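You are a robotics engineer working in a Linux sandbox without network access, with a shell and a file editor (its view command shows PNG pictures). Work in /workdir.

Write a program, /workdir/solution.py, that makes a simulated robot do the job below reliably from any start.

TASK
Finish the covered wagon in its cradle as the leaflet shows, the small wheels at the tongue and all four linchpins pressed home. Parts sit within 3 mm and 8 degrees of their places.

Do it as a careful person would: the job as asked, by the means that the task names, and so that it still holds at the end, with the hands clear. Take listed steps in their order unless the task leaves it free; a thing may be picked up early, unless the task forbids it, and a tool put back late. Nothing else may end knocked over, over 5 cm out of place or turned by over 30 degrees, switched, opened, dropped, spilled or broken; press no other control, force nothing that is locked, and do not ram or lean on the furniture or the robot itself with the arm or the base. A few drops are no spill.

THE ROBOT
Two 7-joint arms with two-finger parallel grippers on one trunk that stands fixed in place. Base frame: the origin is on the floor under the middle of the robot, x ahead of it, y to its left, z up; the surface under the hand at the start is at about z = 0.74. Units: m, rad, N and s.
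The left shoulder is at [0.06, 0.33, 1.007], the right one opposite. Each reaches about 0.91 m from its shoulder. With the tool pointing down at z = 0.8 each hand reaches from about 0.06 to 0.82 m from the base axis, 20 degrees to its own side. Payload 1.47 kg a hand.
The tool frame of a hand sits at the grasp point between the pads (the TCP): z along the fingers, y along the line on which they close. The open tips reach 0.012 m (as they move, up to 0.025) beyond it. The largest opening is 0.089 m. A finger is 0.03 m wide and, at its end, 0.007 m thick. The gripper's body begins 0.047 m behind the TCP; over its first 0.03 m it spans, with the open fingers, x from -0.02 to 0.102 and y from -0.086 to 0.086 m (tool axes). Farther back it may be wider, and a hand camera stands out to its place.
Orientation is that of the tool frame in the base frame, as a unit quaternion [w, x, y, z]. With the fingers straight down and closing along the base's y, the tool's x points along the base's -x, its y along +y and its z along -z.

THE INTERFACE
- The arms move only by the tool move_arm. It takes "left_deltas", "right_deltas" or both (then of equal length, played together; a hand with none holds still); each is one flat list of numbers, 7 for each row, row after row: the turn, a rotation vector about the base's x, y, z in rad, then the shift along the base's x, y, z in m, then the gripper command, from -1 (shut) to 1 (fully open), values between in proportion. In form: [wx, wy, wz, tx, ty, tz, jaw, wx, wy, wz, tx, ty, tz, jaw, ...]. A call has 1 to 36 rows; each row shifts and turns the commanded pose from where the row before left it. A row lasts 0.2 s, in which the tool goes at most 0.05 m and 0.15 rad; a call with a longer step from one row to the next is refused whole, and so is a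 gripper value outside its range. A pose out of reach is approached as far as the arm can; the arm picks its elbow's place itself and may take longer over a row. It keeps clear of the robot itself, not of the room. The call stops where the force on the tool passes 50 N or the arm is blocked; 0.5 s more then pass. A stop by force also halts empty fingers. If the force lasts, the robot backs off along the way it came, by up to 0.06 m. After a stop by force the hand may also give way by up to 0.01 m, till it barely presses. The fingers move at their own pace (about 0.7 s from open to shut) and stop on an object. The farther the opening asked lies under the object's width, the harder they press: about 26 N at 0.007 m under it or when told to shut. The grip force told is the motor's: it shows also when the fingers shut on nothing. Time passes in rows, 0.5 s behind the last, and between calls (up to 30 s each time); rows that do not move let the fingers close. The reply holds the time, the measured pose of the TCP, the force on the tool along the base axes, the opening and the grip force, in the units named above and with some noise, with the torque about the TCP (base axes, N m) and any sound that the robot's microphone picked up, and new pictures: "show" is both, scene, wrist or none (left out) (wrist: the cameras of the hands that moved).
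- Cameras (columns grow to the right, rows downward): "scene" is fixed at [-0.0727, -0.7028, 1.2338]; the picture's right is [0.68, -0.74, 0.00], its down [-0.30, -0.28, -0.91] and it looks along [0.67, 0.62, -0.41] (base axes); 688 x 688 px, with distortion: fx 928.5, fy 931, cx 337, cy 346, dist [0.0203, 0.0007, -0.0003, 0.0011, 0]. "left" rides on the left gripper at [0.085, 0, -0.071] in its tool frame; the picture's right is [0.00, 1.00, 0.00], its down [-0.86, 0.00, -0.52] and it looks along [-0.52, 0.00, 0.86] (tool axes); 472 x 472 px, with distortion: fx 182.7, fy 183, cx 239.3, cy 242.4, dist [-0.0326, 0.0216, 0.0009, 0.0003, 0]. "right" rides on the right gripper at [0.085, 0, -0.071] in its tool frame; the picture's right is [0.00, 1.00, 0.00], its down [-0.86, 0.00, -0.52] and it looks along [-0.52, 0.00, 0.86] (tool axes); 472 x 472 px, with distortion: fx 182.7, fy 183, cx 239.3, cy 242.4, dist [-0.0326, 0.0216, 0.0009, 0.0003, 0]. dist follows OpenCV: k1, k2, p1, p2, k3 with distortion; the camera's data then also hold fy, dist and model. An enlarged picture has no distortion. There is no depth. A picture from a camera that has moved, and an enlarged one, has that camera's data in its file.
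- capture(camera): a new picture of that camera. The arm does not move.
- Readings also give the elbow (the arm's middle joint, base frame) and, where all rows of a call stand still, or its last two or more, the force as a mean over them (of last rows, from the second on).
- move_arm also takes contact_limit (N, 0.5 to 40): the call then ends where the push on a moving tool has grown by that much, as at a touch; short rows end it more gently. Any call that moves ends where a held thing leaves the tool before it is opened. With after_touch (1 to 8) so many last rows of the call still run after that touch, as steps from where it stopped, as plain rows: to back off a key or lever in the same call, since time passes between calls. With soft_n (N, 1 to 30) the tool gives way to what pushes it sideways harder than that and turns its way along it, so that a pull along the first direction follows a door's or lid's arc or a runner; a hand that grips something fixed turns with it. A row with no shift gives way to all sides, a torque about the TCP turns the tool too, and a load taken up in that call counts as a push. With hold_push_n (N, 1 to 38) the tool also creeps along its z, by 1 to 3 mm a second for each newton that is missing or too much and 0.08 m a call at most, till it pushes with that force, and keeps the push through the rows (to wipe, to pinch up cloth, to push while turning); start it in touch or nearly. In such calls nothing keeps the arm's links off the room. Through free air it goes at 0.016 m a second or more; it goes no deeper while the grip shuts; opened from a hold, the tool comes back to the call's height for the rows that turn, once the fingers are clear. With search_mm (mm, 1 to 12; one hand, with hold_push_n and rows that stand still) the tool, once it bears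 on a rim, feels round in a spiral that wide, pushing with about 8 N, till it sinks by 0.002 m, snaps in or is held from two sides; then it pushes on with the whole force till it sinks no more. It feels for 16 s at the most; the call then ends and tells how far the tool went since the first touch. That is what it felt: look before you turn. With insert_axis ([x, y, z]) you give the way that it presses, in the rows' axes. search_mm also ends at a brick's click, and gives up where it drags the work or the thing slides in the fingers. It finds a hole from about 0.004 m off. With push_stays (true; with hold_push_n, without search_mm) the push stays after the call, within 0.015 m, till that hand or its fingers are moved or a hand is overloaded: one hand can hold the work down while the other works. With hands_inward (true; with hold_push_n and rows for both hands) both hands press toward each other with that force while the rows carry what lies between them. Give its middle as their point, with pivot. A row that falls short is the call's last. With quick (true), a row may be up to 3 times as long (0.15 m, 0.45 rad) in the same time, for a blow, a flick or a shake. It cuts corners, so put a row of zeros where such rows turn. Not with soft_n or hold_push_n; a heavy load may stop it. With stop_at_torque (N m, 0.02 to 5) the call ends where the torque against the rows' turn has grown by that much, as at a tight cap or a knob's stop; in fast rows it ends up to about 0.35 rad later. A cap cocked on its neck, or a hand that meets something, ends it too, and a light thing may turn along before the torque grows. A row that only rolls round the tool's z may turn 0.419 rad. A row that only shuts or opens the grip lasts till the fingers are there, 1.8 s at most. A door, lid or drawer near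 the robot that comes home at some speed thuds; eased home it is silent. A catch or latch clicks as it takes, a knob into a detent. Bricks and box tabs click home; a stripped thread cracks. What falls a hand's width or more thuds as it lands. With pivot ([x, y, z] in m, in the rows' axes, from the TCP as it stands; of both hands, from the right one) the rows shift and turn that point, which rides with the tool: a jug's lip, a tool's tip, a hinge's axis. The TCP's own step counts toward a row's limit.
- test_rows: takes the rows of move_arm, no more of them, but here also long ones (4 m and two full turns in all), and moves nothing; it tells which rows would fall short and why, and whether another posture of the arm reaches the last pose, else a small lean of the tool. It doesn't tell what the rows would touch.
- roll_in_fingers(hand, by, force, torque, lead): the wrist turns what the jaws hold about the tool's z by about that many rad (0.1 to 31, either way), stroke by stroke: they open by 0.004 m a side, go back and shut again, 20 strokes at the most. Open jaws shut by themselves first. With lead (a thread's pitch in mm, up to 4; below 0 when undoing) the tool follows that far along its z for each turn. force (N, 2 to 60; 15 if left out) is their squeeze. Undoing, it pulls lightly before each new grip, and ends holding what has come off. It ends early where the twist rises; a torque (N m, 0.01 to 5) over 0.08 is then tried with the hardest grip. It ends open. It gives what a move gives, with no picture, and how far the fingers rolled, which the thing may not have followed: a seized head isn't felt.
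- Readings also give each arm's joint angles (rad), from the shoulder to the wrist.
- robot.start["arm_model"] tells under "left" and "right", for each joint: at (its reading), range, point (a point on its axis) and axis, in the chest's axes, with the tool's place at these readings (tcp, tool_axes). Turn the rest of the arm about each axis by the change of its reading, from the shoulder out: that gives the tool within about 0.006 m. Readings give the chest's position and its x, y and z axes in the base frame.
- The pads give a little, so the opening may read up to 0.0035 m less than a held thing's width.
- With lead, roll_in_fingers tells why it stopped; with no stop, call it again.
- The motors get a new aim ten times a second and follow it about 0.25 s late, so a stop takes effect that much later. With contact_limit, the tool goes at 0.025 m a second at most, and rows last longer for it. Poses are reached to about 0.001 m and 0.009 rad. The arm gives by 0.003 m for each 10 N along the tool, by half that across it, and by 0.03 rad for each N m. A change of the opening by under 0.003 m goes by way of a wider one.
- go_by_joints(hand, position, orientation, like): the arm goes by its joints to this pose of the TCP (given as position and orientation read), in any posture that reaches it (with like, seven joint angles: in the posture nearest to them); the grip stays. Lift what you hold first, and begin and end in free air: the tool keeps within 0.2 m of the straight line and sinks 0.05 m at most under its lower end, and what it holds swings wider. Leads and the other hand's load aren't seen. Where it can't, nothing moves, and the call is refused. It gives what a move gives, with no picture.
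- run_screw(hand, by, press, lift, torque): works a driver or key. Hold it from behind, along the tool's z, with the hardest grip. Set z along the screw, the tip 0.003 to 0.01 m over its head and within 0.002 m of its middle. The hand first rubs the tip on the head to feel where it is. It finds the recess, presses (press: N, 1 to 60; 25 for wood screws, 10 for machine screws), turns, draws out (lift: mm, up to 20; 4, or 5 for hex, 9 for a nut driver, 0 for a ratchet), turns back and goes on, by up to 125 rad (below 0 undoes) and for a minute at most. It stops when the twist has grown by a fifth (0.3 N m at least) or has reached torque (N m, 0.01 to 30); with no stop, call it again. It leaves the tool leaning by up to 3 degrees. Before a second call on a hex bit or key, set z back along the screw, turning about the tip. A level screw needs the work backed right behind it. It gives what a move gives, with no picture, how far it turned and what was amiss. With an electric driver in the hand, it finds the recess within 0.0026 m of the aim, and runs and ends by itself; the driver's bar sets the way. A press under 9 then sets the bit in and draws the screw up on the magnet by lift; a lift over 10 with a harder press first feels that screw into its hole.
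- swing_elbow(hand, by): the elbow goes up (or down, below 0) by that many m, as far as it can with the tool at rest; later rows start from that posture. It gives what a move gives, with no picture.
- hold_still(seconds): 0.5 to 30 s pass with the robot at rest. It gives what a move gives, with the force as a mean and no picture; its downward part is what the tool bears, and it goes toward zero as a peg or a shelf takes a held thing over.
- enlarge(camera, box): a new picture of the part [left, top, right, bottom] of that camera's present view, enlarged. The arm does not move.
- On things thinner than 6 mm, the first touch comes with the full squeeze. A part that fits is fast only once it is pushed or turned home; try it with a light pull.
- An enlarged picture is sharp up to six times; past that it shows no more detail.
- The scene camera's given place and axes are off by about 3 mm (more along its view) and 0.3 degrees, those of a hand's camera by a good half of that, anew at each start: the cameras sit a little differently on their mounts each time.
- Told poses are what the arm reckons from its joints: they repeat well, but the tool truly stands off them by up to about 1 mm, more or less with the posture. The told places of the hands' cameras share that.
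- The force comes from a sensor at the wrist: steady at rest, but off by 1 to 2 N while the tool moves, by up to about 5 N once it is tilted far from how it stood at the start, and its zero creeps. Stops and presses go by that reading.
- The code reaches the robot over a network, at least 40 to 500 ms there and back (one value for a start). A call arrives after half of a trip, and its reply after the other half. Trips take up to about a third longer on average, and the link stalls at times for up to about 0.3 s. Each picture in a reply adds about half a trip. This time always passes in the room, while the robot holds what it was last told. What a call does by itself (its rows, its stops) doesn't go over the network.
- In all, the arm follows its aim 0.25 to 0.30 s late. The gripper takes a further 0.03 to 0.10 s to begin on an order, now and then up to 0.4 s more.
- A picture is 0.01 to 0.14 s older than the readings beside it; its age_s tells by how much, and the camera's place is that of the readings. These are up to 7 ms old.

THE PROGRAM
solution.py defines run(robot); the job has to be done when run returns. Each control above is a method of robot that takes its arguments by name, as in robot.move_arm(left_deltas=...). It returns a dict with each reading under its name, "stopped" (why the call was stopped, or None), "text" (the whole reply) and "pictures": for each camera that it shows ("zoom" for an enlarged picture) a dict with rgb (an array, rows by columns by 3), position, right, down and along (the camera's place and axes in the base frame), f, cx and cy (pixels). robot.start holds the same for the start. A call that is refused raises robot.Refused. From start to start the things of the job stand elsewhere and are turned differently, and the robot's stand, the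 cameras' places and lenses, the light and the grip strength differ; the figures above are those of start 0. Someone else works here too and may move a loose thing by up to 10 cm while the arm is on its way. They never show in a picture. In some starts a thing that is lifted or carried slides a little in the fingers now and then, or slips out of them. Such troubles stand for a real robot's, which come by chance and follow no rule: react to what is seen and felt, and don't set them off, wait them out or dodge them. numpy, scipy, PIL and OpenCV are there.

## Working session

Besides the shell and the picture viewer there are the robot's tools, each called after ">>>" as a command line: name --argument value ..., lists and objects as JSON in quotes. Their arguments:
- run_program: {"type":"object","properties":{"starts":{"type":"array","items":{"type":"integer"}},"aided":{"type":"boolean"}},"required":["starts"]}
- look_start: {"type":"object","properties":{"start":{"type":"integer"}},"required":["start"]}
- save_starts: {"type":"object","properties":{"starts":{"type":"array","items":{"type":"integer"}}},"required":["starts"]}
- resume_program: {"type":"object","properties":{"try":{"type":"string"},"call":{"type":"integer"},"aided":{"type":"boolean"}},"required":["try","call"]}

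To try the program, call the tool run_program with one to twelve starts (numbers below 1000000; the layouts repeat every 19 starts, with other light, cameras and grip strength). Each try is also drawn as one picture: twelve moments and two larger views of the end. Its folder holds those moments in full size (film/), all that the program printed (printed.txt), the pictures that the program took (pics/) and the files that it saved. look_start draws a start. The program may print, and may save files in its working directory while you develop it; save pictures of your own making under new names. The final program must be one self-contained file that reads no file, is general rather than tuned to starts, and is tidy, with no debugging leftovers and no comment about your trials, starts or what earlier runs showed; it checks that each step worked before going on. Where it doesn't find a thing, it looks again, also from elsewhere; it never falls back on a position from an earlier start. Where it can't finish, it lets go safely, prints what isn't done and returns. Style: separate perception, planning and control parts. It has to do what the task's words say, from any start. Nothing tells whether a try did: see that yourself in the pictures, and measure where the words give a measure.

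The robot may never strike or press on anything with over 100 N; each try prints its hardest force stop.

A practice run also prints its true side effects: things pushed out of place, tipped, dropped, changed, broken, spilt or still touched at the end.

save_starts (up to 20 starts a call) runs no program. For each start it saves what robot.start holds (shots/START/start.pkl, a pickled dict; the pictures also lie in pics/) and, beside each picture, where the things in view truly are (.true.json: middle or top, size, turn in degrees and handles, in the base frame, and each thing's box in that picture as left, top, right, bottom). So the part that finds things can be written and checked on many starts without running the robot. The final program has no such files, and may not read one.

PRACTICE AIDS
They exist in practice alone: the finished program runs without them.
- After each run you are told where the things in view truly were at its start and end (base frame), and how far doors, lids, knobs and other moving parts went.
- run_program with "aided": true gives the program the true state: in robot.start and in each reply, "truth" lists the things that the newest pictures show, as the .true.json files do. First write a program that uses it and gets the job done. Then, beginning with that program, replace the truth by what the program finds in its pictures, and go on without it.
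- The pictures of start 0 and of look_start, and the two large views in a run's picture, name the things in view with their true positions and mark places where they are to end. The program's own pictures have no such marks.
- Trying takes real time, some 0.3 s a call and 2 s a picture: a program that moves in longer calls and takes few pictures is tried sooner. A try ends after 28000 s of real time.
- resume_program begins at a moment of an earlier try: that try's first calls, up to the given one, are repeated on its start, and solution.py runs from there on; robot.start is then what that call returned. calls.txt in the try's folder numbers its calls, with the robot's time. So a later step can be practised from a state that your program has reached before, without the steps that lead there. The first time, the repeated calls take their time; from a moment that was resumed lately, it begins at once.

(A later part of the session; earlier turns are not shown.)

```bash
cd /workdir; cat src/a_geometry.py src/b_kit.py
```

```text
"""Assembles the covered wagon in its cradle, in the order of the leaflet.

The file has five parts: geometry, the model of the kit, perception, planning and control.
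Lengths are in metres; the drawings of the kit are in millimetres.
"""
import collections
import functools
import itertools

import cv2
import numpy as np
from scipy.ndimage import gaussian_filter
from scipy.spatial import ConvexHull
from scipy.spatial.transform import Rotation

MM = 0.001
DEG = np.pi / 180
EX, EY, EZ = np.eye(3)


# ======================================================================================
# Geometry
# ======================================================================================

def unit(v):
    v = np.asarray(v, float)
    return v / np.maximum(np.linalg.norm(v, axis=-1, keepdims=True), 1e-12)


def frame(rotation=None, position=(0, 0, 0)):
    pose = np.eye(4)
    if rotation is not None:
        pose[:3, :3] = rotation
    pose[:3, 3] = position
    return pose


def shift(vector):
    return frame(None, vector)


def turn(rotation_vector):
    return frame(Rotation.from_rotvec(rotation_vector).as_matrix())


def turn_about(point, rotation_vector):
    return shift(point) @ turn(rotation_vector) @ shift(-np.asarray(point))


def inverse(pose):
    return np.linalg.inv(pose)


def apply(pose, points):
    """The points moved by a pose, or by each of a stack of poses."""
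    if pose.ndim > 2:
        return points @ pose[..., :3, :3].swapaxes(-1, -2) + pose[..., None, :3, 3]
    return np.asarray(points) @ pose[:3, :3].T + pose[:3, 3]


def rotation_between(a, b):
    """Rotation vector, in base axes, that takes pose a to pose b."""
    return Rotation.from_matrix(b[:3, :3] @ a[:3, :3].T).as_rotvec()


def blend(a, b, part):
    """The pose that lies this part of the way from pose a to pose b."""
    return shift(part * (b - a)[:3, 3]) @ turn_about(a[:3, 3], part * rotation_between(a, b)) @ a


def swing(a, b):
    """Shortest rotation vector that takes direction a to direction b."""
    axis = np.cross(a, b)
    return unit(axis) * np.arctan2(np.linalg.norm(axis), np.dot(a, b))


def angle(a, b):
    return float(np.arccos(np.clip(unit(a) @ unit(b), -1, 1)))


def distance(a, b):
    return float(np.linalg.norm(np.subtract(a, b)))


def box(x, y, z):
    """Corners of a block, from its ranges in millimetres."""
    return np.array(list(itertools.product(x, y, z)), float) * MM


def lathe(profile, axis=2, at=(0, 0, 0), sides=32):
    """Corners of a turned piece, from (radius, height) pairs in millimetres."""
    a = np.arange(sides) * 2 * np.pi / sides
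    rings = [np.c_[r * np.cos(a), r * np.sin(a), np.full(sides, h)] for r, h in profile]
    return (np.roll(np.vstack(rings), axis - 2, axis=1) + at) * MM


def ring(radius, at, normal, squeeze=1.0, sides=32):
    """A round line on a flat face: the rim of a hole or a change of colour."""
    normal = np.asarray(normal, float)
    points = lathe([(radius, 0)], int(np.argmax(np.abs(normal))), sides=sides) * [squeeze, 1, 1]
    return np.vstack([points, points[:1]]) + np.multiply(at, MM), np.tile(normal, (sides + 1, 1))


def cloud(solids, spacing):
    """Points all over the surface of convex solids, their corners among them."""
    points = []
    for corners in solids:
        for triangle in corners[ConvexHull(corners).simplices]:
            count = int(np.linalg.norm(triangle - triangle[[1, 2, 0]], axis=1).max() / spacing * 2) + 1
            weights = [(i, j, count - i - j) for i in range(count + 1) for j in range(count + 1 - i)]
            points.append(np.array(weights) @ triangle / count)
    points = np.vstack(points)
    points = points[np.argsort(-np.abs(points - points.mean(0)).sum(1))]
    kept = np.unique(np.floor(points / spacing), axis=0, return_index=True)[1]
    return np.vstack([points[kept], *solids])


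class Shape:
    """Convex solids and lines on them, sampled along every edge that a camera could see.

    Blanks are solids that only hide things. Of a dark shape only the outline shows.
    """

    def __init__(self, solids, lines=(), blanks=(), spacing=0.001, dark=False):
        self.solids, self.spacing, self.dark = list(solids) + list(blanks), spacing, dark
        self.corners = np.vstack(self.solids)
        self.planes = []
        edges = []
        for index, corners in enumerate(self.solids):
            hull = ConvexHull(corners)
            self.planes.append(np.unique(hull.equations.round(7), axis=0))
            if index < len(solids):
                edges += self._hull_edges(hull)
        for points, normals in lines:
            edges += [(points[k], points[k + 1], normals[k], normals[k], True) for k in range(len(points) - 1)]
        start, end, face_a, face_b, sharp = (np.array(column) for column in zip(*edges))
        length = np.linalg.norm(end - start, axis=1)
        count = np.maximum(1, np.round(length / spacing)).astype(int)
        edge = np.repeat(np.arange(len(count)), count)
        part = np.concatenate([(np.arange(n) + 0.5) / n for n in count])[:, None]
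        self.points = start[edge] * (1 - part) + end[edge] * part
        self.tangents = unit(end - start)[edge]
        self.face_a, self.face_b, self.sharp = face_a[edge], face_b[edge], sharp[edge]
        self.weights = (length / count / spacing)[edge]
        self.bounds = [(c.mean(0), np.linalg.norm(c - c.mean(0), axis=1).max()) for c in self.solids]
        self.middle = (self.corners.min(0) + self.corners.max(0)) / 2
        self.radius = np.linalg.norm(self.corners - self.middle, axis=1).max()

    @staticmethod
    def _hull_edges(hull):
        normals = hull.equations[:, :3]
        edges = []
        for face, (corners, others) in enumerate(zip(hull.simplices, hull.neighbors)):
            for k, other in enumerate(others):
                cosine = normals[face] @ normals[other]
                if other > face and cosine < 1 - 1e-7:
                    a, b = hull.points[np.delete(corners, k)]
                    edges.append((a, b, normals[face], normals[other], cosine < np.cos(50 * DEG)))
        return edges

    def hides(self, points, eye, slack=0.0003):
        """Which of the points lie behind or in this shape as seen from the eye (all in its frame)."""
        hidden = np.zeros(len(points), bool)
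        rays = eye - points
        squares = np.maximum((rays ** 2).sum(1), 1e-12)
        for planes, (centre, radius) in zip(self.planes, self.bounds):
            along = np.clip(((centre - points) * rays).sum(1) / squares, 0, 1)
            near = ~hidden & (((points + along[:, None] * rays - centre) ** 2).sum(1) < radius ** 2)
            if near.any():
                height = points[near] @ planes[:, :3].T + planes[:, 3] + slack
                rate = rays[near] @ planes[:, :3].T
                crossing = -height / np.where(np.abs(rate) < 1e-12, 1e-12, rate)
                enter = np.where(rate < 0, crossing, 0).max(1).clip(0)
                leave = np.where(rate >= 0, crossing, 1).min(1).clip(None, 1)
                hidden[near] = enter < leave
        return hidden

    def edges_seen(self, eye):
        """Indices of the edge samples that show from the eye, given in the shape's frame."""
        view = unit(eye - self.points)
        a, b = (self.face_a * view).sum(1), (self.face_b * view).sum(1)
        chosen = np.flatnonzero(((a > 0) != (b > 0)) | (self.sharp & (np.minimum(a, b) > 0.12)))
        chosen = chosen[~self.hides(self.points[chosen], eye, 0.0001)]
        if self.dark:
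            chosen = chosen[~self.hides(self.points[chosen], 2 * self.points[chosen] - eye, 0.00002)]
        return chosen

    def gap(self, points):
        """A lower bound of each point's distance from the shape, negative inside it."""
        return np.min([(points @ p[:, :3].T + p[:, 3]).max(-1) for p in self.planes], axis=0)


# ======================================================================================
# The kit, the bench and the gripper
# ======================================================================================

TABLE = 0.74
BOARD_THICKNESS = 0.009
BENCH = ((-0.24, 0.55), (-0.575, 0.575))   # x and y from the cradle; a wall or a machine may adjoin
WIDEST = 0.0889
MIRROR = np.array([1, -1, 1])


class Kind:
    """A sort of loose part.

    painted: points just inside it that show its paint from any side.
    steady, shaky: the directions of the part that may point up as it lies; it is only set down steady.
    grips: closing axis, width, and the points of the part that the pads should cover.
    twins: the turns that leave it looking the same.
    """

    def __init__(self, name, shape, paint, painted, steady, shaky, grips, twins):
        self.name, self.shape, self.paint, self.painted = name, shape, paint, painted
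        self.steady, self.rests, self.grips = steady, steady + shaky, grips
        self.twins, self.is_round = np.array(twins), len(twins) > 2
        self.points = cloud(shape.solids, 0.003)

    def resting(self, up, spot, heading=0.0):
        """Pose in which the part lies on a level spot, its middle over it."""
        tip_over = turn(swing(up, EZ) if up[2] > -1 else np.pi * EX)
        pose = turn(heading * EZ) @ tip_over @ shift(-self.shape.middle)
        return shift(spot - EZ * self.lowest(pose)) @ pose

    def twist(self, a, b):
        """The angle by which two poses of the part look turned against each other."""
        traces = np.einsum("ij,nji->n", b[:3, :3].T @ a[:3, :3], self.twins[:, :3, :3])
        return float(np.arccos(np.clip((traces.max() - 1) / 2, -1, 1)))

    def attitudes(self):
        """The poses in which it can lie with its middle at the origin, turned in small steps."""
        poses = []
        for up, heading in itertools.product(self.rests, np.arange(0, 360, 15) * DEG):
            pose = self.resting(up, np.zeros(3), heading)
            if all(self.twist(pose, other) > 9 * DEG for other in poses):
                poses.append(shift(-self.centre(pose)) @ pose)
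        return np.array(poses)

    def levelled(self, pose, tolerance):
        """The pose set straight about the part's middle, if it is that near to a way of lying."""
        across = np.cross(EZ, pose[:3, 2])
        if self.is_round and np.linalg.norm(across) > 0.5:
            pose = pose @ turn(EZ * np.arctan2(across @ pose[:3, 1], across @ pose[:3, 0]))
        ups = np.array([pose[:3, :3] @ twin[:3, :3] @ up for twin in self.twins for up in self.rests])
        up = ups[ups[:, 2].argmax()]
        return turn_about(self.centre(pose), swing(up, EZ)) @ pose if angle(up, EZ) < tolerance else pose

    def lowest(self, pose):
        return apply(pose, self.shape.corners)[:, 2].min()

    def centre(self, pose):
        return apply(pose, self.shape.middle)


def line_between(a, b):
    return np.linspace(a, b, 9) * MM


SPINS = [turn(k * 15 * DEG * EZ) for k in range(24)]


def make_wheel(name, radius):
    rings = ((6.4, 7), (radius - 5.5, 3.8), (radius - 1, 3.8))
    shape = Shape([lathe([(radius, -3.8), (radius, 3.8)], sides=48), lathe([(11, -7), (11, 7)])],
                  [ring(r, (0, 0, k * z), (0, 0, k)) for k in (-1, 1) for r, z in rings])
    grips = [(EX, 2 * radius * MM, line_between((0, 0, -4), (0, 0, 4)))]
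    painted = lathe([(r, k * z) for r, z in ((radius - 7, 3), (9, 6)) for k in (-1, 1)], sides=16)
    return Kind(name, shape, "red", painted, [EZ], [EY], grips, SPINS + [spin @ turn(np.pi * EX) for spin in SPINS])


def make_pin():
    shape = Shape([lathe([(6, 14), (6, 25.2), (5.5, 26.5), (4.2, 27)]),
                   lathe([(1, 0), (1.9, 1.5), (1.9, 14)], sides=16)], spacing=0.0005)
    grips = [(EX, 0.012, line_between((0, 0, 17.5), (0, 0, 25))), (EX, 0.0038, line_between((0, 0, 2), (0, 0, 9))),
             (EZ, 0.027, lathe([(2, 13.5)], sides=8))]
    painted = lathe([(5, 15), (5, 20), (4.5, 26), (0.5, 8)], sides=10)
    return Kind("linchpin", shape, "yellow", painted, [EY], [EZ, -EZ], grips, SPINS)


def make_barrel():
    shape = Shape([lathe([(9.8, 0), (11.15, 7), (11.4, 14), (11.15, 21), (9.8, 28)]),
                   lathe([(11.4, 6), (11.4, 7.6)]), lathe([(11.4, 20.4), (11.4, 22)])],
                  [ring(2.85, (0, 0, 0), -EZ)], spacing=0.0007)
    grips = [(EX, 0.023, line_between((0, 0, z), (0, 0, z + 9))) for z in (13.5, 5.5)]
    grips.append((EZ, 0.028, lathe([(5, 14)], sides=8)))
    painted = lathe([(8.5, 1), (10, 14), (8.5, 27)], sides=12)
    return Kind("barrel", shape, "brown", painted, [EZ, EY], [-EZ], grips, SPINS)


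def make_seat():
    shape = Shape([box((-23, 23), (-10.6, 11), (0, 16)), box((-25, 25), (-12.6, 12), (16, 20)),
                   box((-25, 25), (7.6, 12), (20, 36))], [ring(2.85, (x, 0, 0), -EZ) for x in (-14, 14)])
    ends = (((0, -8, 18), (0, 8, 18)), ((0, -12, 18), (0, -3, 18)), ((0, 10, 24), (0, 10, 35)))
    grips = [(EX, 0.05, line_between(*end)) for end in ends]
    grips += [(EY, 0.0246, line_between((-9, 0, 18), (9, 0, 18))), (EZ, 0.02, line_between((-9, -3, 10), (9, -3, 10)))]
    painted = np.vstack([box(np.linspace(-22, 22, 5), (-9.5, 10), (1, 10)),
                         box(np.linspace(-24, 24, 5), (-11.5, 0, 11), (18,)),
                         box(np.linspace(-24, 24, 5), (10,), (27, 35))])
    upside_down = unit((0, 16, -20.2))
    return Kind("seat", shape, "green", painted, [EZ, -EY], [EY, EX, -EX, upside_down], grips, [np.eye(4)])


def make_hood():
    a = np.linspace(0, np.pi, 25)
    across, up = np.r_[27, 27 * np.cos(a), -27], np.r_[9, 33 + 27 * np.sin(a), 9]
    normals = np.c_[np.r_[1, np.cos(a), -1], 0 * up, np.r_[0, np.sin(a), 0]]

    def section(y):
        return np.c_[across, np.full(len(up), y), up] * MM

    shape = Shape([np.vstack([section(-46), section(46)]), box((-20.75, 20.75), (-40.5, 40.5), (0, 9))],
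                  [ring(17, (0, k * 46, 34), k * EY, 0.8) for k in (-1, 1)]
                  + [(section(k * y), normals) for k in (-1, 1) for y in (12, 15.2, 38.8, 42)], spacing=0.002)
    grips = [(EX, 0.054, line_between((0, y - 8, 20), (0, y + 8, 30))) for y in (0, -24, 24)]
    grips += [(EZ, 0.06, line_between((0, y - 8, 30), (0, y + 8, 30))) for y in (0, -24, 24)]
    painted = np.vstack([section(y)[::2] for y in np.linspace(-46, 46, 5)]) * 0.94 + 2 * MM * EZ
    return Kind("hood", shape, "cream", painted, [EZ, EY], [EX, -EZ], grips, [np.eye(4), turn(np.pi * EZ)])


SMALL_WHEEL, LARGE_WHEEL = make_wheel("small wheel", 22.9), make_wheel("large wheel", 27.9)
PIN, BARREL, SEAT, HOOD = make_pin(), make_barrel(), make_seat(), make_hood()
KINDS = (HOOD, SEAT, LARGE_WHEEL, SMALL_WHEEL, BARREL, PIN)

# The wagon's frame: on the table under the cradle's middle, x away from the tongue.
AXLES = ((-50, 45), (45, 50))
PIN_HOLE = 53.6
PEGS = ((-63, -14), (-63, 14), (82, -14), (82, 14))


def make_body():
    solids = [box((-79.9, 97.7), (-26.9, 26.9), (62, 67.9)),
              box((-39.9, 51.8), (-26.9, -21.8), (67.9, 89.7)), box((-39.9, 51.8), (21.8, 26.9), (67.9, 89.7)),
              box((-39.9, -35), (-21.8, 21.8), (67.9, 89.7)), box((47, 51.8), (-21.8, 21.8), (67.9, 89.7)),
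              box((-119.8, -50), (-3.8, 3.8), (47, 51.9)), box((-107.8, -102.2), (-21.8, 21.8), (51.9, 56.8))]
    solids += [lathe([(2.5, 68), (2.5, 75.4), (1.9, 76)], at=(x, y, 0), sides=16) for x, y in PEGS]
    lines = []
    a = np.arange(17) * np.pi / 8
    dx, dy = 2.2 * np.cos(a), 2.2 * np.sin(a)
    dz = np.sqrt(36 - dx ** 2)
    for x, z in AXLES:
        solids += [lathe([(4.7, -63), (6, -61.7), (6, 61.7), (4.7, 63)], 1, (x, 0, z)),
                   box((x - 7, x + 7), (-31, 31), (z - 6, 62))]
        lines += [(np.c_[x + dx, y + dy, z + dz] * MM, np.c_[dx, 0 * a, dz] / 6) for y in (-PIN_HOLE, PIN_HOLE)]
    return Shape(solids, lines)


def make_board(side):
    """A board with its pin block and its two wheel stands, which lie on the wagon's side of it."""
    solids = [box((-95, 95), (-100, 100), (0, 9)), box((-50, 50), (0, 24), (9, 26)),
              box((-72, -24), (60, 80), (9, 17)), box((16, 68), (60, 80), (9, 17))]
    solids = [corners * [1, -side, 1] for corners in solids]
    return Shape(solids[:2], [ring(2.3, (x, -side * 12, 26), EZ) for x in (-28, 28)], solids[2:], spacing=0.002)


BODY = make_body()
CRADLE = Shape([box((-85, 85), (-65, 65), (0, 10))] + [box((-20, 10), (27.6 * k, 35.4 * k), (10, 82)) for k in (-1, 1)],
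               blanks=[box((-38, 38), (-27, 27), (10, 62))], spacing=0.002)
BOX_RIM = np.vstack([line_between((-37.5, 24.4 * k, 89), (49.4, 24.4 * k, 89)) for k in (-1, 1)]
                    + [line_between((x, -24.4, 89), (x, 24.4, 89)) for x in (-37.5, 49.4)])
BOARD_FACE = box(np.linspace(-93, 93, 13), np.linspace(-98, 98, 13), (9,))
BOARDS = {side: make_board(side) for side in (-1, 1)}
LEAFLET = Shape([np.vstack([box((0, 190), (-210, 210), (0,)), box((140, 144), (-210, 210), (265,))])], spacing=0.005)


class Place:
    """Where a part belongs on the wagon, the direction in which it goes on, and how far.

    shorts: how far from home the part may be let go, to drop or be pushed the rest of the way; the best first.
    keeper: the place of the pin that keeps the part on.
    """

    def __init__(self, name, kind, position, rotation=(0, 0, 0), way=-EZ, stroke=8, shorts=(0, 3.5), keeper=None):
        self.name, self.kind, self.way, self.keeper = name, kind, np.asarray(way), keeper
        self.stroke, self.shorts = stroke * MM, np.multiply(shorts, MM)
        self.pose = shift(np.multiply(position, MM)) @ turn(rotation)

    def before(self, length):
        """The part's pose on the wagon at this distance from home."""
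        return shift(-length * self.way) @ self.pose

    def remaining(self, pose):
        """How far a part in this pose on the wagon still has to go."""
        return float((self.kind.centre(self.pose) - self.kind.centre(pose)) @ self.way)

    def tolerance(self, mounted):
        """How far from home the part may be seen. A wheel must leave room for its pin, and may then slide up to it."""
        if self.keeper:
            return 0.0032 if self.keeper in mounted else 0.0018
        return 0.0025

    def bears(self, kind, pose):
        """Whether a part in this pose on the wagon has started onto this place."""
        if kind is not self.kind:
            return False
        astray = distance(kind.centre(pose), kind.centre(self.before(self.remaining(pose))))
        return astray < 0.004 and abs(self.remaining(pose)) < self.stroke - 0.003 and kind.twist(pose, self.pose) < 0.3


def make_places():
    places = []
    for side, name in ((-1, "left"), (1, "right")):
        wheels, pins = [], []
        for (x, z), end, wheel in zip(AXLES, ("front", "rear"), (SMALL_WHEEL, LARGE_WHEEL)):
            pins.append(Place(f"{name} {end} linchpin", PIN, (x, side * PIN_HOLE, z - 8), stroke=14, shorts=(0, 7)))
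            wheels.append(Place(f"{name} {end} wheel", wheel, (x, side * 38, z), np.pi / 2 * EX, -side * EY,
                                stroke=32, shorts=(14, 19), keeper=pins[-1]))
        places += wheels + pins
    places += [Place(f"{name} barrel", BARREL, (82, y, 68)) for name, y in (("left", -14), ("right", 14))]
    places.append(Place("seat", SEAT, (-63, 0, 68), -np.pi / 2 * EZ))
    places.append(Place("hood", HOOD, (6, 0, 81), np.pi / 2 * EZ, stroke=9))
    return places


PLACES = make_places()


def fingertip(opening):
    """How far the tips reach beyond the TCP; the fingers swing on parallel links."""
    return np.sqrt(0.055 ** 2 - (opening / 2 - 0.009) ** 2) - 0.03004


def finger_solids(opening):
    """The blades of the fingers, and their thicker ends behind them, in the tool's frame."""
    y, z = opening / 2 / MM, fingertip(opening) / MM
    blade = np.vstack([box((-x, x), (y, y + 6.2), (z - back,)) for x, back in ((16, 38), (16, 4), (15, 1.2), (12, 0))])
    solids = [blade, box((-16, 16), (y + 6, y + 11.7), (z - 38, z - 19))]
    return solids + [corners * MIRROR for corners in solids]


def hand_solids(opening):
    """The rest of the gripper: knuckles, housing, camera and wrist."""
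    y, z = opening / 2 / MM, fingertip(opening) / MM
    knuckle = np.vstack([box((-14, 14), (y + 3, y + 13), (z - 38,)), box((-10, 10), (y, y + 34), (z - 58,)),
                         box((-10, 10), (y, y + 38), (z - 70,)), box((-10, 10), (20, 48), (-98,))])
    housing = np.vstack([box((-20, 20), (-36, 36), (-47,)), box((-26, 30), (-46, 46), (-77,)),
                         lathe([(42, -150)], sides=12)])
    camera = np.vstack([box((70, 102), (-16, 16), (-90, -57)), box((35,), (-6, 6), (-132, -115))])
    return [knuckle, knuckle * MIRROR, housing, camera, box((-58, -30), (-22, 22), (-128, -88)),
            lathe([(45, -150), (45, -240)], sides=12)]


@functools.lru_cache(maxsize=64)
def gripper_shape(opening):
    """The fingers as the hand's camera sees them, past their rounded corners."""
    y, z = opening / 2 / MM, fingertip(opening) / MM
    finger = [box((-14.6, 13.2), (y, y + 1.1), (z - 33, z - 1.4)), box((-17, 17), (y + 1.1, y + 6), (z - 38, z - 4.1))]
    back = box((-16, 16), (y + 6, y + 11.7), (z - 40, z - 20.3))
    return Shape(finger + [corners * MIRROR for corners in finger],
                 blanks=[back, back * MIRROR] + hand_solids(opening)[:3], dark=True)


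def on_table(pose):
    """The nearest pose that stands level on the table."""
    return shift((*pose[:2, 3], TABLE)) @ turn(np.arctan2(pose[1, 0], pose[0, 0]) * EZ)


class Part:
    """A part of the kit, where it was last seen or left, how well it was seen there (0 to 1) and whether from near."""

    def __init__(self, kind, pose, merit=1.0):
        self.kind, self.pose, self.merit, self.examined = kind, pose, merit, False

    @property
    def centre(self):
        return self.kind.centre(self.pose)


class Bench:
    """All that is known to be on the bench.

    Parts on the wagon are kept in the wagon's frame. Phantoms were seen from afar but not from near.
    """

    def __init__(self, wagon):
        self.wagon, self.furniture, self.loose, self.mounted, self.phantoms = wagon, {}, [], {}, []

    def take_stock(self, parts):
        """Notes newly found parts: as mounted if they stand on a free place, else as loose."""
        self.loose = list(parts)
        for part, place in itertools.product(parts, PLACES):
            pose = inverse(self.wagon) @ part.pose
            if part in self.loose and place not in self.mounted and place.bears(part.kind, pose):
                self.loose.remove(part)
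                self.mounted[place] = place.before(max(0, place.remaining(pose)))

    @property
    def cradle(self):
        return on_table(self.wagon)

    def things(self, without=(), loose=True):
        """Shapes and poses; the wagon's body, a loose part or a place may be left out."""
        things = {BODY: (BODY, self.wagon), CRADLE: (CRADLE, self.cradle)}
        things.update({place: (place.kind.shape, self.wagon @ pose) for place, pose in self.mounted.items()})
        things.update({part: (part.kind.shape, part.pose) for part in self.loose if loose})
        return [thing for key, thing in things.items() if key not in without] + list(self.furniture.items())
```

```bash
cd /workdir; sed -n 1,330p src/e_control.py
```

```text
# ======================================================================================
# Control
# ======================================================================================

ATTEMPTS = 16              # steps and retries for one place
SQUEEZE = 0.008            # the fingers are told to shut by this much more than the part's width
SEARCH = np.array([(0, 0), (0, 0), (1, 0), (-1, 0), (0, 1), (0, -1), (2, 0), (-2, 0)]) * 0.9 * MM      # tries at a hole
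PUSHED = {SMALL_WHEEL: 3, LARGE_WHEEL: 3, PIN: 13}      # parts that are pushed home, and how hard (N)


class Trouble(Exception):
    """A step did not go as planned; it may be tried again."""


class Hand:
    """One arm with its gripper and camera."""

    def __init__(self, robot, name):
        self.robot, self.name = robot, name
        self.side = 1 if name == "left" else -1
        self.arm = Arm(robot.start, name)
        self.lens = {key: robot.start["pictures"][name][key] for key in ("f", "cx", "cy")}
        self.pixels = len(robot.start["pictures"][name]["rgb"])
        self.trust, self.white = 0, np.ones(3)
        self.part = self.grasp = self.target = None
        self.mishaps = []
        self._note(robot.start)
        self.aim, self.opening = self.pose, min(self.width, WIDEST)
        self.mount = inverse(self.pose) @ camera_pose(robot.start["pictures"][name])
        self.park = self.posture(looking((0.32, 0.33 * self.side, 1.32), np.pi))

    def posture(self, pose):
        return self.arm.solve(pose[None], self.arm.seeds(pose[None], 0))[0][0]

    def _ask(self, control, **arguments):
        try:
            return getattr(self.robot, control)(**arguments)
        except self.robot.Refused as refusal:
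            raise Trouble(f"the robot refused: {refusal}") from None

    def _note(self, reply):
        w, x, y, z = reply[f"{self.name}_orientation"]
        self.pose = frame(Rotation.from_quat([x, y, z, w]).as_matrix(), reply[f"{self.name}_position"])
        self.joints = np.array(reply[f"{self.name}_joint angles"])
        self.force = np.array(reply[f"{self.name}_force"])
        self.width = reply[f"{self.name}_grip_width"]
        self.stopped, self.snapped = reply["stopped"], "snap" in reply["text"]

    def _check(self):
        """Raises if the last motion was cut short or has cost the hand its part."""
        if self.stopped:
            self.aim = self.pose
        if self.grasp and self.width < self.grasp.widths[0] - 0.003:
            name, self.part, self.grasp = self.part.kind.name, None, None
            raise Trouble(f"the {name} slipped out of the fingers")
        if self.stopped:
            raise Trouble(f"the {self.name} arm was stopped: {self.stopped}")

    def follow(self, *poses, step=0.04, rest=1, **options):
        """Goes through the poses in straight lines, then rests for some rows."""
        jaw = 2 * self.opening / WIDEST - 1
        rows = []
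        for pose in poses:
            turning, shifting = rotation_between(self.aim, pose), (pose - self.aim)[:3, 3]
            count = int(max(np.linalg.norm(shifting) / step, np.linalg.norm(turning) / 0.12) + 0.999)
            rows += [[*(turning / max(count, 1)), *(shifting / max(count, 1)), jaw]] * count
            self.aim = pose
        rows += [[0] * 6 + [jaw]] * rest
        for first in range(0, len(rows), 36):
            flat = [float(value) for row in rows[first:first + 36] for value in row]
            self._note(self._ask("move_arm", **{f"{self.name}_deltas": flat}, **options))
            self._check()
        if self.miss(self.aim) > 0.006:
            self.aim = self.pose

    def miss(self, pose):
        return distance(pose[:3, 3], self.pose[:3, 3])

    def settle(self, pose):
        """Corrects the hand, in free air, until it stands as near to the pose as the arm can."""
        for _ in range(3):
            if self.miss(pose) > 0.0006 or np.linalg.norm(rotation_between(pose, self.pose)) > 0.012:
                self.aim = self.pose
                self.follow(pose)
        if self.miss(pose) > 0.0015:
            raise Trouble(f"the {self.name} arm falls short of its goal")

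    def open_to(self, opening):
        opening = float(np.clip(opening, 0, WIDEST))
        if opening != self.opening:
            self.opening = opening
            self.follow()

    def swing_to(self, joints, splits=2):
        """Goes to a posture by the joints; in halves if the robot finds no way in one go."""
        pose = self.arm.chain(joints[None])[0][0]
        x, y, z, w = Rotation.from_matrix(pose[:3, :3]).as_quat().tolist()
        try:
            self._note(self._ask("go_by_joints", hand=self.name, position=pose[:3, 3].tolist(),
                                 orientation=[w, x, y, z], like=joints.tolist()))
        except Trouble:
            if not splits:
                raise
            for posture in ((self.joints + joints) / 2, joints):
                self.swing_to(posture, splits - 1)
        self.aim = pose if self.miss(pose) < 0.0015 else self.pose
        self._check()

    def outline(self):
        return outline(self.width, self.grasp)

    def enlarge(self, centre, half):
        """A view of the square of the camera's picture round this pixel."""
        half = int(np.clip(half, self.pixels / 12, self.pixels / 2))
        u, v = np.clip(centre, half, self.pixels - half).astype(int).tolist()
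        reply = self._ask("enlarge", camera=self.name, box=[u - half, v - half, u + half, v + half])
        return View(reply["pictures"]["zoom"], self.pose, self.mount, self.width, self.white)

    def photograph(self, points, border):
        """A view that takes in the points and a border round them."""
        seen = apply(inverse(self.pose @ self.mount), np.atleast_2d(points))
        depth = np.maximum(seen[:, 2:], 0.03)
        pixels = seen[:, :2] / depth * self.lens["f"] + (self.lens["cx"], self.lens["cy"])
        half = np.ptp(pixels, axis=0).max() / 2 + border / depth.mean() * self.lens["f"]
        return self.enlarge((pixels.min(0) + pixels.max(0)) / 2, half)

    def calibrate(self):
        """Finds how the camera sits from the open fingers, unless that is well known already."""
        if self.trust < 0.75:
            self.open_to(WIDEST)
            tips = box((-16, 16), (-51, 51), fingertip(WIDEST) / MM + np.array([-20, 0]))
            mount, support = camera_mount(self.photograph(apply(self.pose, tips), 0.004))
            if support > max(self.trust, 0.4):
                self.mount, self.trust = mount, support


class Pilot:
    """Takes the hands about the bench. One hand works at a time while the other waits high above."""

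    def __init__(self, hands, bench):
        self._hands, self.bench, self.active = hands, bench, None

    @property
    def hands(self):
        """Both hands, the working one first."""
        return sorted(self._hands, key=lambda hand: hand is not self.active)

    def relief(self, *without, loose=True):
        return Relief(self.bench.cradle, self.bench.things(without, loose))

    def space(self, hand, relief):
        other = next(other for other in self.hands if other is not hand)
        return Space(hand.arm, relief, other.arm.skeleton(other.park), hand.mishaps)

    def planner(self, *without, tight=False):
        relief = self.relief(*without)
        spaces = {hand: self.space(hand, relief) for hand in self.hands}
        return Planner(self.bench, relief, spaces, tight or any(hand.grasp for hand in self.hands))

    def lift(self, hand):
        """Draws the hand back from what it encloses and up to where it can travel."""
        relief, points = self.relief(), hand.outline()
        if relief.raised(hand.aim, points)[2, 3] > hand.aim[2, 3] + 0.001:
            back = withdrawn(hand.aim, 0.02)
            hand.follow(back, step=0.008, rest=0)
            hand.follow(relief.raised(back, points))

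    def _swing(self, hand, joints, relief):
        route = self.space(hand, relief).route(hand.joints, joints, hand.outline(), hand.park)
        if route is None:
            raise Trouble(f"no free way for the {hand.name} arm")
        for posture in route:
            hand.swing_to(posture)

    def note_mishap(self):
        if self.active:
            self.active.mishaps.append(self.active.target)

    def forget_mishaps(self):
        for hand in self.hands:
            hand.mishaps.clear()

    def park(self):
        if self.active:
            self.lift(self.active)
            self._swing(self.active, self.active.park, self.relief())
            self.active = None

    def glide(self, hand, pose):
        """Takes the hand a short way, over whatever lies between."""
        hand.follow(*self.relief().over(hand.aim, pose, hand.outline()))

    def hover(self, hand, pose, rise):
        """Takes the hand at least so high above a pose, in a posture from which it can sink to it."""
        if hand is not self.active:
            self.park()
            self.active = hand
        hand.target, relief = pose, self.relief()
        above = relief.raised(shift(rise * EZ) @ pose, hand.outline())
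        space = self.space(hand, relief)
        if not space.can_glide(hand.joints, hand.pose, above, pose):
            joints, cost = space.postures(pose[None], min(above[2, 3] - pose[2, 3], Planner.RISE))
            if not np.isfinite(cost[0]):
                raise Trouble(f"the {hand.name} arm cannot reach its goal")
            higher, reached = hand.arm.solve(above[None], joints)
            self.lift(hand)
            self._swing(hand, (higher if reached[0] else joints)[0], relief)
        self.glide(hand, above)

    def visit(self, hands, spot, heading):
        """Takes the first of the empty hands that can get there near a spot, to look along a heading. Gives it."""
        poses = np.array([looking(spot - back * EX, heading + swerve * DEG)
                          for back in (0, 0.04, 0.075) for swerve in (0, 15, -15)])
        for hand in hands:
            reachable = np.isfinite(self.space(hand, self.relief()).postures(poses)[1])
            if not reachable.any():
                continue
            try:
                self.hover(hand, poses[reachable.argmax()], 0)
            except Trouble as trouble:
                print(f"Looking round: {trouble}")
                continue
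            hand.open_to(WIDEST)
            hand.calibrate()
            return hand
        return None


class Surveyor:
    """Takes the pictures from which the bench is known."""

    STATIONS = ((-0.1, 0.25, 0), (0.04, 0.25, 0), (-0.03, 0.14, 90), (-0.03, 0.35, -90))     # x, y, heading
    SHIFTS = ((0, 0, 0), (0.03, -0.08, 25), (-0.03, 0.07, -25))

    def __init__(self, pilot):
        self.pilot, self.bench, self.rounds = pilot, pilot.bench, -1

    @staticmethod
    def discover(hands):
        """The bench with the wagon and the leaflet, from high above."""
        for x, y, lean in ((0.45, 0.2, 10), (0.38, 0.22, 25), (0.5, 0.25, 0)):
            views = []
            for hand in hands:
                hand.swing_to(hand.posture(looking((x, y * hand.side, 1.08), 15 * DEG * hand.side, lean * DEG)))
                hand.follow()
            for hand in hands:
                hand.calibrate()
                views.append(hand.enlarge((hand.pixels / 2,) * 2, hand.pixels / 2))
                views[-1].white = hand.white = white_of(views[-1])
            wagon = find_wagon(views)
            if wagon.support > 0.25:
                break
        for hand in hands:
            hand.swing_to(hand.park)
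        if wagon.support <= 0.25:
            raise Trouble("the wagon was not found")
        bench = Bench(wagon.pose)
        bench.wagon = bench.cradle
        bench.furniture[LEAFLET] = on_table(find_leaflet(bench.cradle, views).pose)
        return bench

    def _tour(self):
        """Views of the whole bench from some stations over each half of it, which differ from round to round."""
        views = []
        self.rounds += 1
        for hand in self.pilot.hands:
            for x, y, heading in np.add(self.STATIONS, self.SHIFTS[self.rounds % len(self.SHIFTS)]):
                spot = apply(self.bench.cradle, (x, y * hand.side, 0.24))
                if self.pilot.visit([hand], spot, heading * DEG * hand.side):
                    views += [hand.enlarge(np.multiply((u, 0.32), hand.pixels), 0.265 * hand.pixels)
                              for u in (0.3, 0.715)]
        return views

    def survey(self):
        """Finds the loose parts anew; while some are missing or doubtful it looks again from elsewhere."""
        bench, views = self.bench, []
        for _ in self.SHIFTS:
            views += self._tour()
            for side, board in BOARDS.items():
                found = find_board(side, bench.cradle, views)
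                if found.support > 0.3:
                    bench.furniture[board] = on_table(found.pose)
            bench.take_stock(find_parts(bench, self.pilot.relief(loose=False), views))
            if sum(part.merit > SURE_MERIT for part in bench.loose) + len(bench.mounted) == len(PLACES):
                break

    def inspect(self):
        """Finds the body and all parts on it anew, from its four corners."""
        bench, views = self.bench, []
        span = apply(bench.wagon, box((-75, 95), (-60, 60), (45, 110)))
        for side, x in ((-1, -0.06), (-1, 0.06), (1, 0.06), (1, -0.06)):
            hand = self.pilot.visit(self.pilot.hands, apply(bench.cradle, (x, side * 0.04, 0.18)), -side * 90 * DEG)
            views += [hand.photograph(span, 0)] if hand else []
        self._find_body(views, least=0.1)      # parts that fell on the body may hide much of it
        for place in PLACES:
            self._find_mounted(place, views)

    def _find_body(self, views, load=(), least=0.25):
        found = find_body(self.bench, views, load)
        if found.support < least:
            raise Trouble("the wagon does not show clearly")
        self.bench.wagon = found.pose

    def _find_mounted(self, place, views):
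        found = find_mounted(self.bench, place, views)
        if found:
            self.bench.mounted[place] = inverse(self.bench.wagon) @ found.pose
        else:
            self.bench.mounted.pop(place, None)

    def look_at_part(self, hand, part, pick):
        """Finds a loose part exactly, from over the spot where the hand will take it and from beside that."""
        self.pilot.hover(hand, withdrawn(pick, 0.02), 0.03)
        hand.open_to(WIDEST)
        border, above = 1.7 * part.kind.shape.radius + 0.008, hand.aim
        views = [hand.photograph(part.centre, border)]
        aside = 0.06 * above[:3, 1] * np.sign(above[:3, 1] @ (np.array([0.4, 0, 0]) - above[:3, 3]) or 1)
        self.pilot.glide(hand, self.pilot.relief().raised(shift(aside + 0.02 * EZ) @ above, hand.outline()))
        views.append(hand.photograph(part.centre, border))
        pose = find_again(part, self.bench, self.pilot.relief(loose=False), views)
        if pose is None:
            self.bench.phantoms.append(part)
            raise Trouble(f"the {part.kind.name} is not where it was seen")
        part.pose, part.examined = pose, True

    def look_at_wagon(self, hand, place, earlier=()):
        """Finds the wagon's body exactly, round a place. Gives the views."""
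        span = np.array([place.kind.centre(place.before(length)) for length in (0, place.stroke)])
```

```bash
cd /workdir; sed -n '331,$p' src/e_control.py
```

```text
        span = np.vstack([span, span[0] * (0.6, 0.3, 1)])
        views = [*earlier, hand.photograph(apply(self.bench.wagon, span), place.kind.shape.radius + 0.02)]
        load = [(place.kind.shape, view.gripper[1] @ hand.grasp.held[0]) for view in views if hand.grasp]
        self._find_body(views, load)
        return views

    def look_in_hand(self, hand):
        """Finds how the part truly sits in the fingers."""
        kind, held = hand.part.kind, hand.grasp.held[0]
        view = hand.photograph(apply(hand.pose @ held, kind.shape.corners), 0.008)
        found = find_held(self.bench, kind, held, view)
        if found.support < 0.12:
            raise Trouble(f"the {kind.name} does not sit in the fingers as it should")
        hand.grasp = Grasps.single(kind, inverse(hand.pose) @ found.pose, hand.grasp.widths[0])

    def look_at_place(self, hand, place):
        """Finds how far a part on the wagon is from home."""
        self._find_mounted(place, self.look_at_wagon(hand, place))
        if place not in self.bench.mounted:
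            raise Trouble(f"the {place.name} is not in its place")


class Assembler:
    """Brings the parts to the wagon one by one."""

    def __init__(self, pilot, surveyor):
        self.pilot, self.surveyor, self.bench = pilot, surveyor, pilot.bench
        self.pressed, self.touched = set(), False

    def unfinished(self):
        """The places whose parts are not home, in the leaflet's order."""
        mounted = self.bench.mounted
        return [place for place in PLACES
                if place not in mounted or (place.kind is PIN and place not in self.pressed)
                or place.remaining(mounted[place]) > place.tolerance(mounted)]

    def assemble(self):
        """Works on the first unfinished place until an inspection finds none, or one has used up its attempts."""
        attempts, doubt = collections.Counter(), True
        while max(attempts.values(), default=0) < ATTEMPTS:
            place = next(iter(self.unfinished()), None)
            if not attempts[place]:
                self.pilot.forget_mishaps()
            attempts[place] += 1
            try:
                self.free_hand()
                if (doubt and self.touched) or place is None:
                    self.surveyor.inspect()
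                    if not self.unfinished():
                        return
                if doubt or place is None:
                    self.surveyor.survey()
                elif place in self.bench.mounted and place.kind in PUSHED:
                    self.push_home(place)
                else:
                    self.bring(place)
                doubt = False
            except Trouble as trouble:
                print(f"{place.name if place else 'inspection'}: {trouble}")
                self.pilot.note_mishap()
                doubt = True

    def choose(self, place):
        """The next move for a place: straight to it, by way of a perch, out of a corner, or to make room."""
        parts = [part for part in self.bench.loose if part.kind is place.kind]
        neighbours = [other for other, part in itertools.product(self.bench.loose, parts)
                      if other is not part and distance(other.centre, part.centre) < 0.07]
        planners = {part: self.pilot.planner(part) for part in parts}
        move = (cheapest(planner.direct(part, place) for part, planner in planners.items())
                or cheapest(planner.detour(part, place) for part, planner in planners.items())
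                or cheapest(self.pilot.planner(part, tight=True).rescue(part) for part in parts)
                or cheapest(self.pilot.planner(part, tight=True).rescue(part) for part in neighbours))
        if not move:
            raise Trouble(f"no {place.kind.name} was found that can be brought")
        return move

    def bring(self, place):
        """Takes a part to the place, or a step nearer to it."""
        if place in self.bench.mounted:
            self.bench.loose.append(Part(place.kind, self.bench.wagon @ self.bench.mounted.pop(place)))
        move = self.choose(place)
        if not move.part.examined:
            self.surveyor.look_at_part(move.hand, move.part, move.pick)
            planner = self.pilot.planner(move.part, tight=move.gap < PICK_GAP)
            move.pick = planner.nearest(move.grasp, move.part.pose, move.pick, move.gap)
            if move.pick is None:
                return
        self.pick(move)
        if move.perch is None:
            self.put_on(move.hand, place, move.short)
        else:
            self.surveyor.look_in_hand(move.hand)
            self.set_down(move.hand, move.perch)

    def pick(self, move):
        hand, width, before = move.hand, move.grasp.widths[0], withdrawn(move.pick, 0.02)
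        self.pilot.hover(hand, before, 0.01)
        hand.open_to(width + 2 * move.gap)
        self.touched = True
        hand.follow(before, move.pick, step=0.005, contact_limit=6)
        hand.settle(move.pick)
        hand.open_to(width - SQUEEZE)
        if abs(hand.width - width + 0.0005) > 0.002:
            raise Trouble(f"the fingers did not close on the {move.part.kind.name}")
        error = (inverse(hand.pose) @ move.pick)[:3, 3] * (1, 0, 1)
        hand.part, hand.grasp = move.part, Grasps.single(move.part.kind, shift(error) @ move.grasp.held[0], width)
        self.bench.loose.remove(move.part)
        self.pilot.lift(hand)

    def release(self, hand):
        """Opens the fingers a little and draws them away."""
        width, hand.part, hand.grasp = hand.width, None, None
        hand.open_to(width + 2 * RELEASE_GAP + 0.0005)
        self.pilot.lift(hand)

    def set_down(self, hand, pose):
        """Sets the held part down on the bench, in this pose if it can."""
        tool = self.pilot.planner().letting_go(hand, hand.grasp, pose, hand.pose)
        if tool is None:
            raise Trouble(f"no room to set the {hand.part.kind.name} down")
        part, before = hand.part, withdrawn(tool, 0.02)
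        self.pilot.hover(hand, before, 0.01)
        try:
            hand.follow(before, tool, step=0.003, contact_limit=4)
        except Trouble:
            if not hand.grasp or hand.miss(tool) > 0.006:
                raise
        pose = part.kind.levelled(hand.pose @ hand.grasp.held[0], 15 * DEG)
        drop = self.pilot.relief().clearance(apply(pose, part.kind.points), 0)
        self.bench.loose.append(Part(part.kind, shift(-max(drop, 0) * EZ) @ pose))
        self.release(hand)

    def free_hand(self):
        """After trouble: sets down what the hand still holds, or opens it, and lifts it clear."""
        hand = self.pilot.active
        if hand and hand.grasp:
            self.pilot.lift(hand)
            self.set_down(hand, shift(0.0005 * EZ) @ hand.part.pose)
        elif hand:
            if hand.width > hand.opening + 0.002:
                hand.open_to(hand.width + 2 * RELEASE_GAP)
            self.pilot.lift(hand)

    def leave(self):
        """Empties the hand and takes it away."""
        for step in (self.free_hand, self.pilot.park):
            try:
                step()
            except Trouble as trouble:
                print(f"Leaving: {trouble}")

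    def goal(self, hand, place, tool):
        """The tool pose, near a given one, in which to let go of the held part; and how far from home that is."""
        planner = self.pilot.planner()
        for short in place.shorts:
            goal = planner.nearest(hand.grasp, self.bench.wagon @ place.before(short), tool, RELEASE_GAP)
            if goal is not None:
                return goal, short
        raise Trouble(f"the {place.kind.name} sits badly in the fingers")

    def put_on(self, hand, place, short):
        """Carries the held part to the wagon, measures both, and puts it on."""
        costs, goals = self.pilot.planner().onto(hand.grasp, place, short)[hand]
        if not np.isfinite(costs[0]):
            raise Trouble(f"the {place.kind.name} cannot go on as it is held")
        way = self.bench.wagon[:3, :3] @ place.way
        self.pilot.hover(hand, shift(-(place.stroke - short + LEAD) * way) @ goals[0], 0.035)
        self.surveyor.look_in_hand(hand)
        views = self.surveyor.look_at_wagon(hand, place)
        goal, short = self.goal(hand, place, goals[0])
        self.sink(hand, shift(-(place.stroke - short + LEAD + 0.002) * way) @ goal)
        short = self.insert(hand, place, goal, views)
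        self.bench.mounted[place] = place.before(short)
        self.release(hand)
        if not (short and place.kind in PUSHED):
            self.surveyor.look_at_place(hand, place)

    @staticmethod
    def sink(hand, pose):
        """Goes level until it is over the pose, and then down to it, ready to stop at a touch."""
        hand.follow(shift((hand.aim - pose)[2, 3] * EZ) @ pose, pose, step=0.005, contact_limit=6)

    def insert(self, hand, place, goal, views):
        """Measures the part and the wagon again and feeds the part on. Gives how far from home that leaves it.

        Where the part meets the rim, it is drawn back, measured anew and tried a little aside.
        """
        for deeper, aside in SEARCH:
            self.surveyor.look_in_hand(hand)
            self.surveyor.look_at_wagon(hand, place, views)
            goal, short = self.goal(hand, place, goal)
            way = self.bench.wagon[:3, :3] @ place.way
            across = unit(np.cross(way, goal[:3, :3] @ (hand.grasp.held[0][:3, 3] - EYE)))
            aim = shift(deeper * np.cross(across, way) + aside * across) @ goal
            back = place.stroke - short + LEAD
            hand.follow(shift(-back * way) @ aim, step=0.005)
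            if self.feed(hand, place, aim, way, short):
                return short
            hand.follow(shift(((aim - hand.aim)[:3, 3] @ way - back - 0.002) * way) @ hand.aim, step=0.005)
            views = []
        raise Trouble(f"the {place.kind.name} does not go on")

    def feed(self, hand, place, goal, way, short):
        """Advances step by step, steering by the readings until the part enters and by the side force after.

        Tells whether the part went on.
        """
        nose = hand.grasp.held[0][:3, 3]
        overrun = 0.004 if place.kind is PIN and not short else 0
        hand.follow(rest=3)
        zero, yielded = hand.force, 0.0
        for count in range(40):
            error = apply(goal, nose) - apply(hand.pose, nose)
            left, push = error @ way, (zero - hand.force) @ way
            depth = place.stroke - short - left
            astray, side = error - left * way, hand.force - zero + push * way
            if place.kind is PIN and hand.snapped:
                self.pressed.add(place)
                overrun = 0.002
            blocked = push > resistance(place.kind, depth)
            if left + overrun < 0.0003 or blocked and (left < 0.002 or place.kind is PIN and depth > 0.006):
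                return True
            step = min(0.0012 if depth < 0.004 else 0.002 if way[2] < -0.5 else 0.0035, left + overrun + 0.0002)
            if np.linalg.norm(side) > 0.7 and yielded < 0.0025:
                aside, step = (0.00045 * unit(side), -0.0002) if blocked else (0.00015 * side, step)
                yielded += np.linalg.norm(aside)
            elif blocked:
                break
            else:
                aside = 0.5 * astray * (depth < 0.001 and not yielded and np.linalg.norm(astray) > 0.0003)
                step *= count > 3 or np.linalg.norm(aside) < 0.0004
            hand.follow(shift(aside + step * way) @ hand.aim)
        return False

    def push_home(self, place):
        """Pushes a wheel or a pin the rest of the way with the fingers."""
        short = max(0, place.remaining(self.bench.mounted[place]))
        move = self.pilot.planner(place).push(place, short)
        if not move:
            raise Trouble(f"the {place.name} cannot be reached")
        hand, wagon = move.hand, self.bench.wagon
        way = wagon[:3, :3] @ place.way
        self.pilot.hover(hand, shift(-(short + LEAD) * way) @ move.pick, 0.045)
        hand.open_to(WIDEST)
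        self.surveyor.look_at_place(hand, place)
        goal = self.bench.wagon @ inverse(wagon) @ move.pick
        hand.open_to(move.grasp.widths[0])
        self.sink(hand, shift(-(max(0, place.remaining(self.bench.mounted[place])) + LEAD) * way) @ goal)
        hand.follow(rest=3)
        zero = hand.force
        for _ in range(25):
            left = (goal - hand.pose)[:3, 3] @ way
            hand.follow(shift((0.004 if left > 0.004 and place.kind is not PIN else 0.0012) * way) @ hand.aim)
            if hand.snapped:
                hand.follow(shift(0.0015 * way) @ hand.aim)
            elif (zero - hand.force) @ way < PUSHED[place.kind] and left > -0.005:
                continue
            self.pressed.add(place)
            break
        self.bench.mounted[place] = place.pose
        back = shift(-0.006 * way) @ hand.aim
        hand.follow(back, self.pilot.relief().raised(shift(0.04 * EZ) @ back, hand.outline()), step=0.015)
        hand.open_to(WIDEST)
        self.surveyor.look_at_place(hand, place)


def resistance(kind, depth):
    """The most force (N) that a part needs at this depth if it is going on properly."""
    if kind is PIN:
        return 5 if depth < 0.006 else PUSHED[PIN]
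    return 2.5


def run(robot):
    hands = [Hand(robot, "right"), Hand(robot, "left")]
    try:
        pilot = Pilot(hands, Surveyor.discover(hands))
    except Trouble as trouble:
        print(f"Nothing is done: {trouble}")
        return
    assembler = Assembler(pilot, Surveyor(pilot))
    assembler.assemble()
    assembler.leave()
    if assembler.unfinished():
        print("Not done:", ", ".join(place.name for place in assembler.unfinished()))
```

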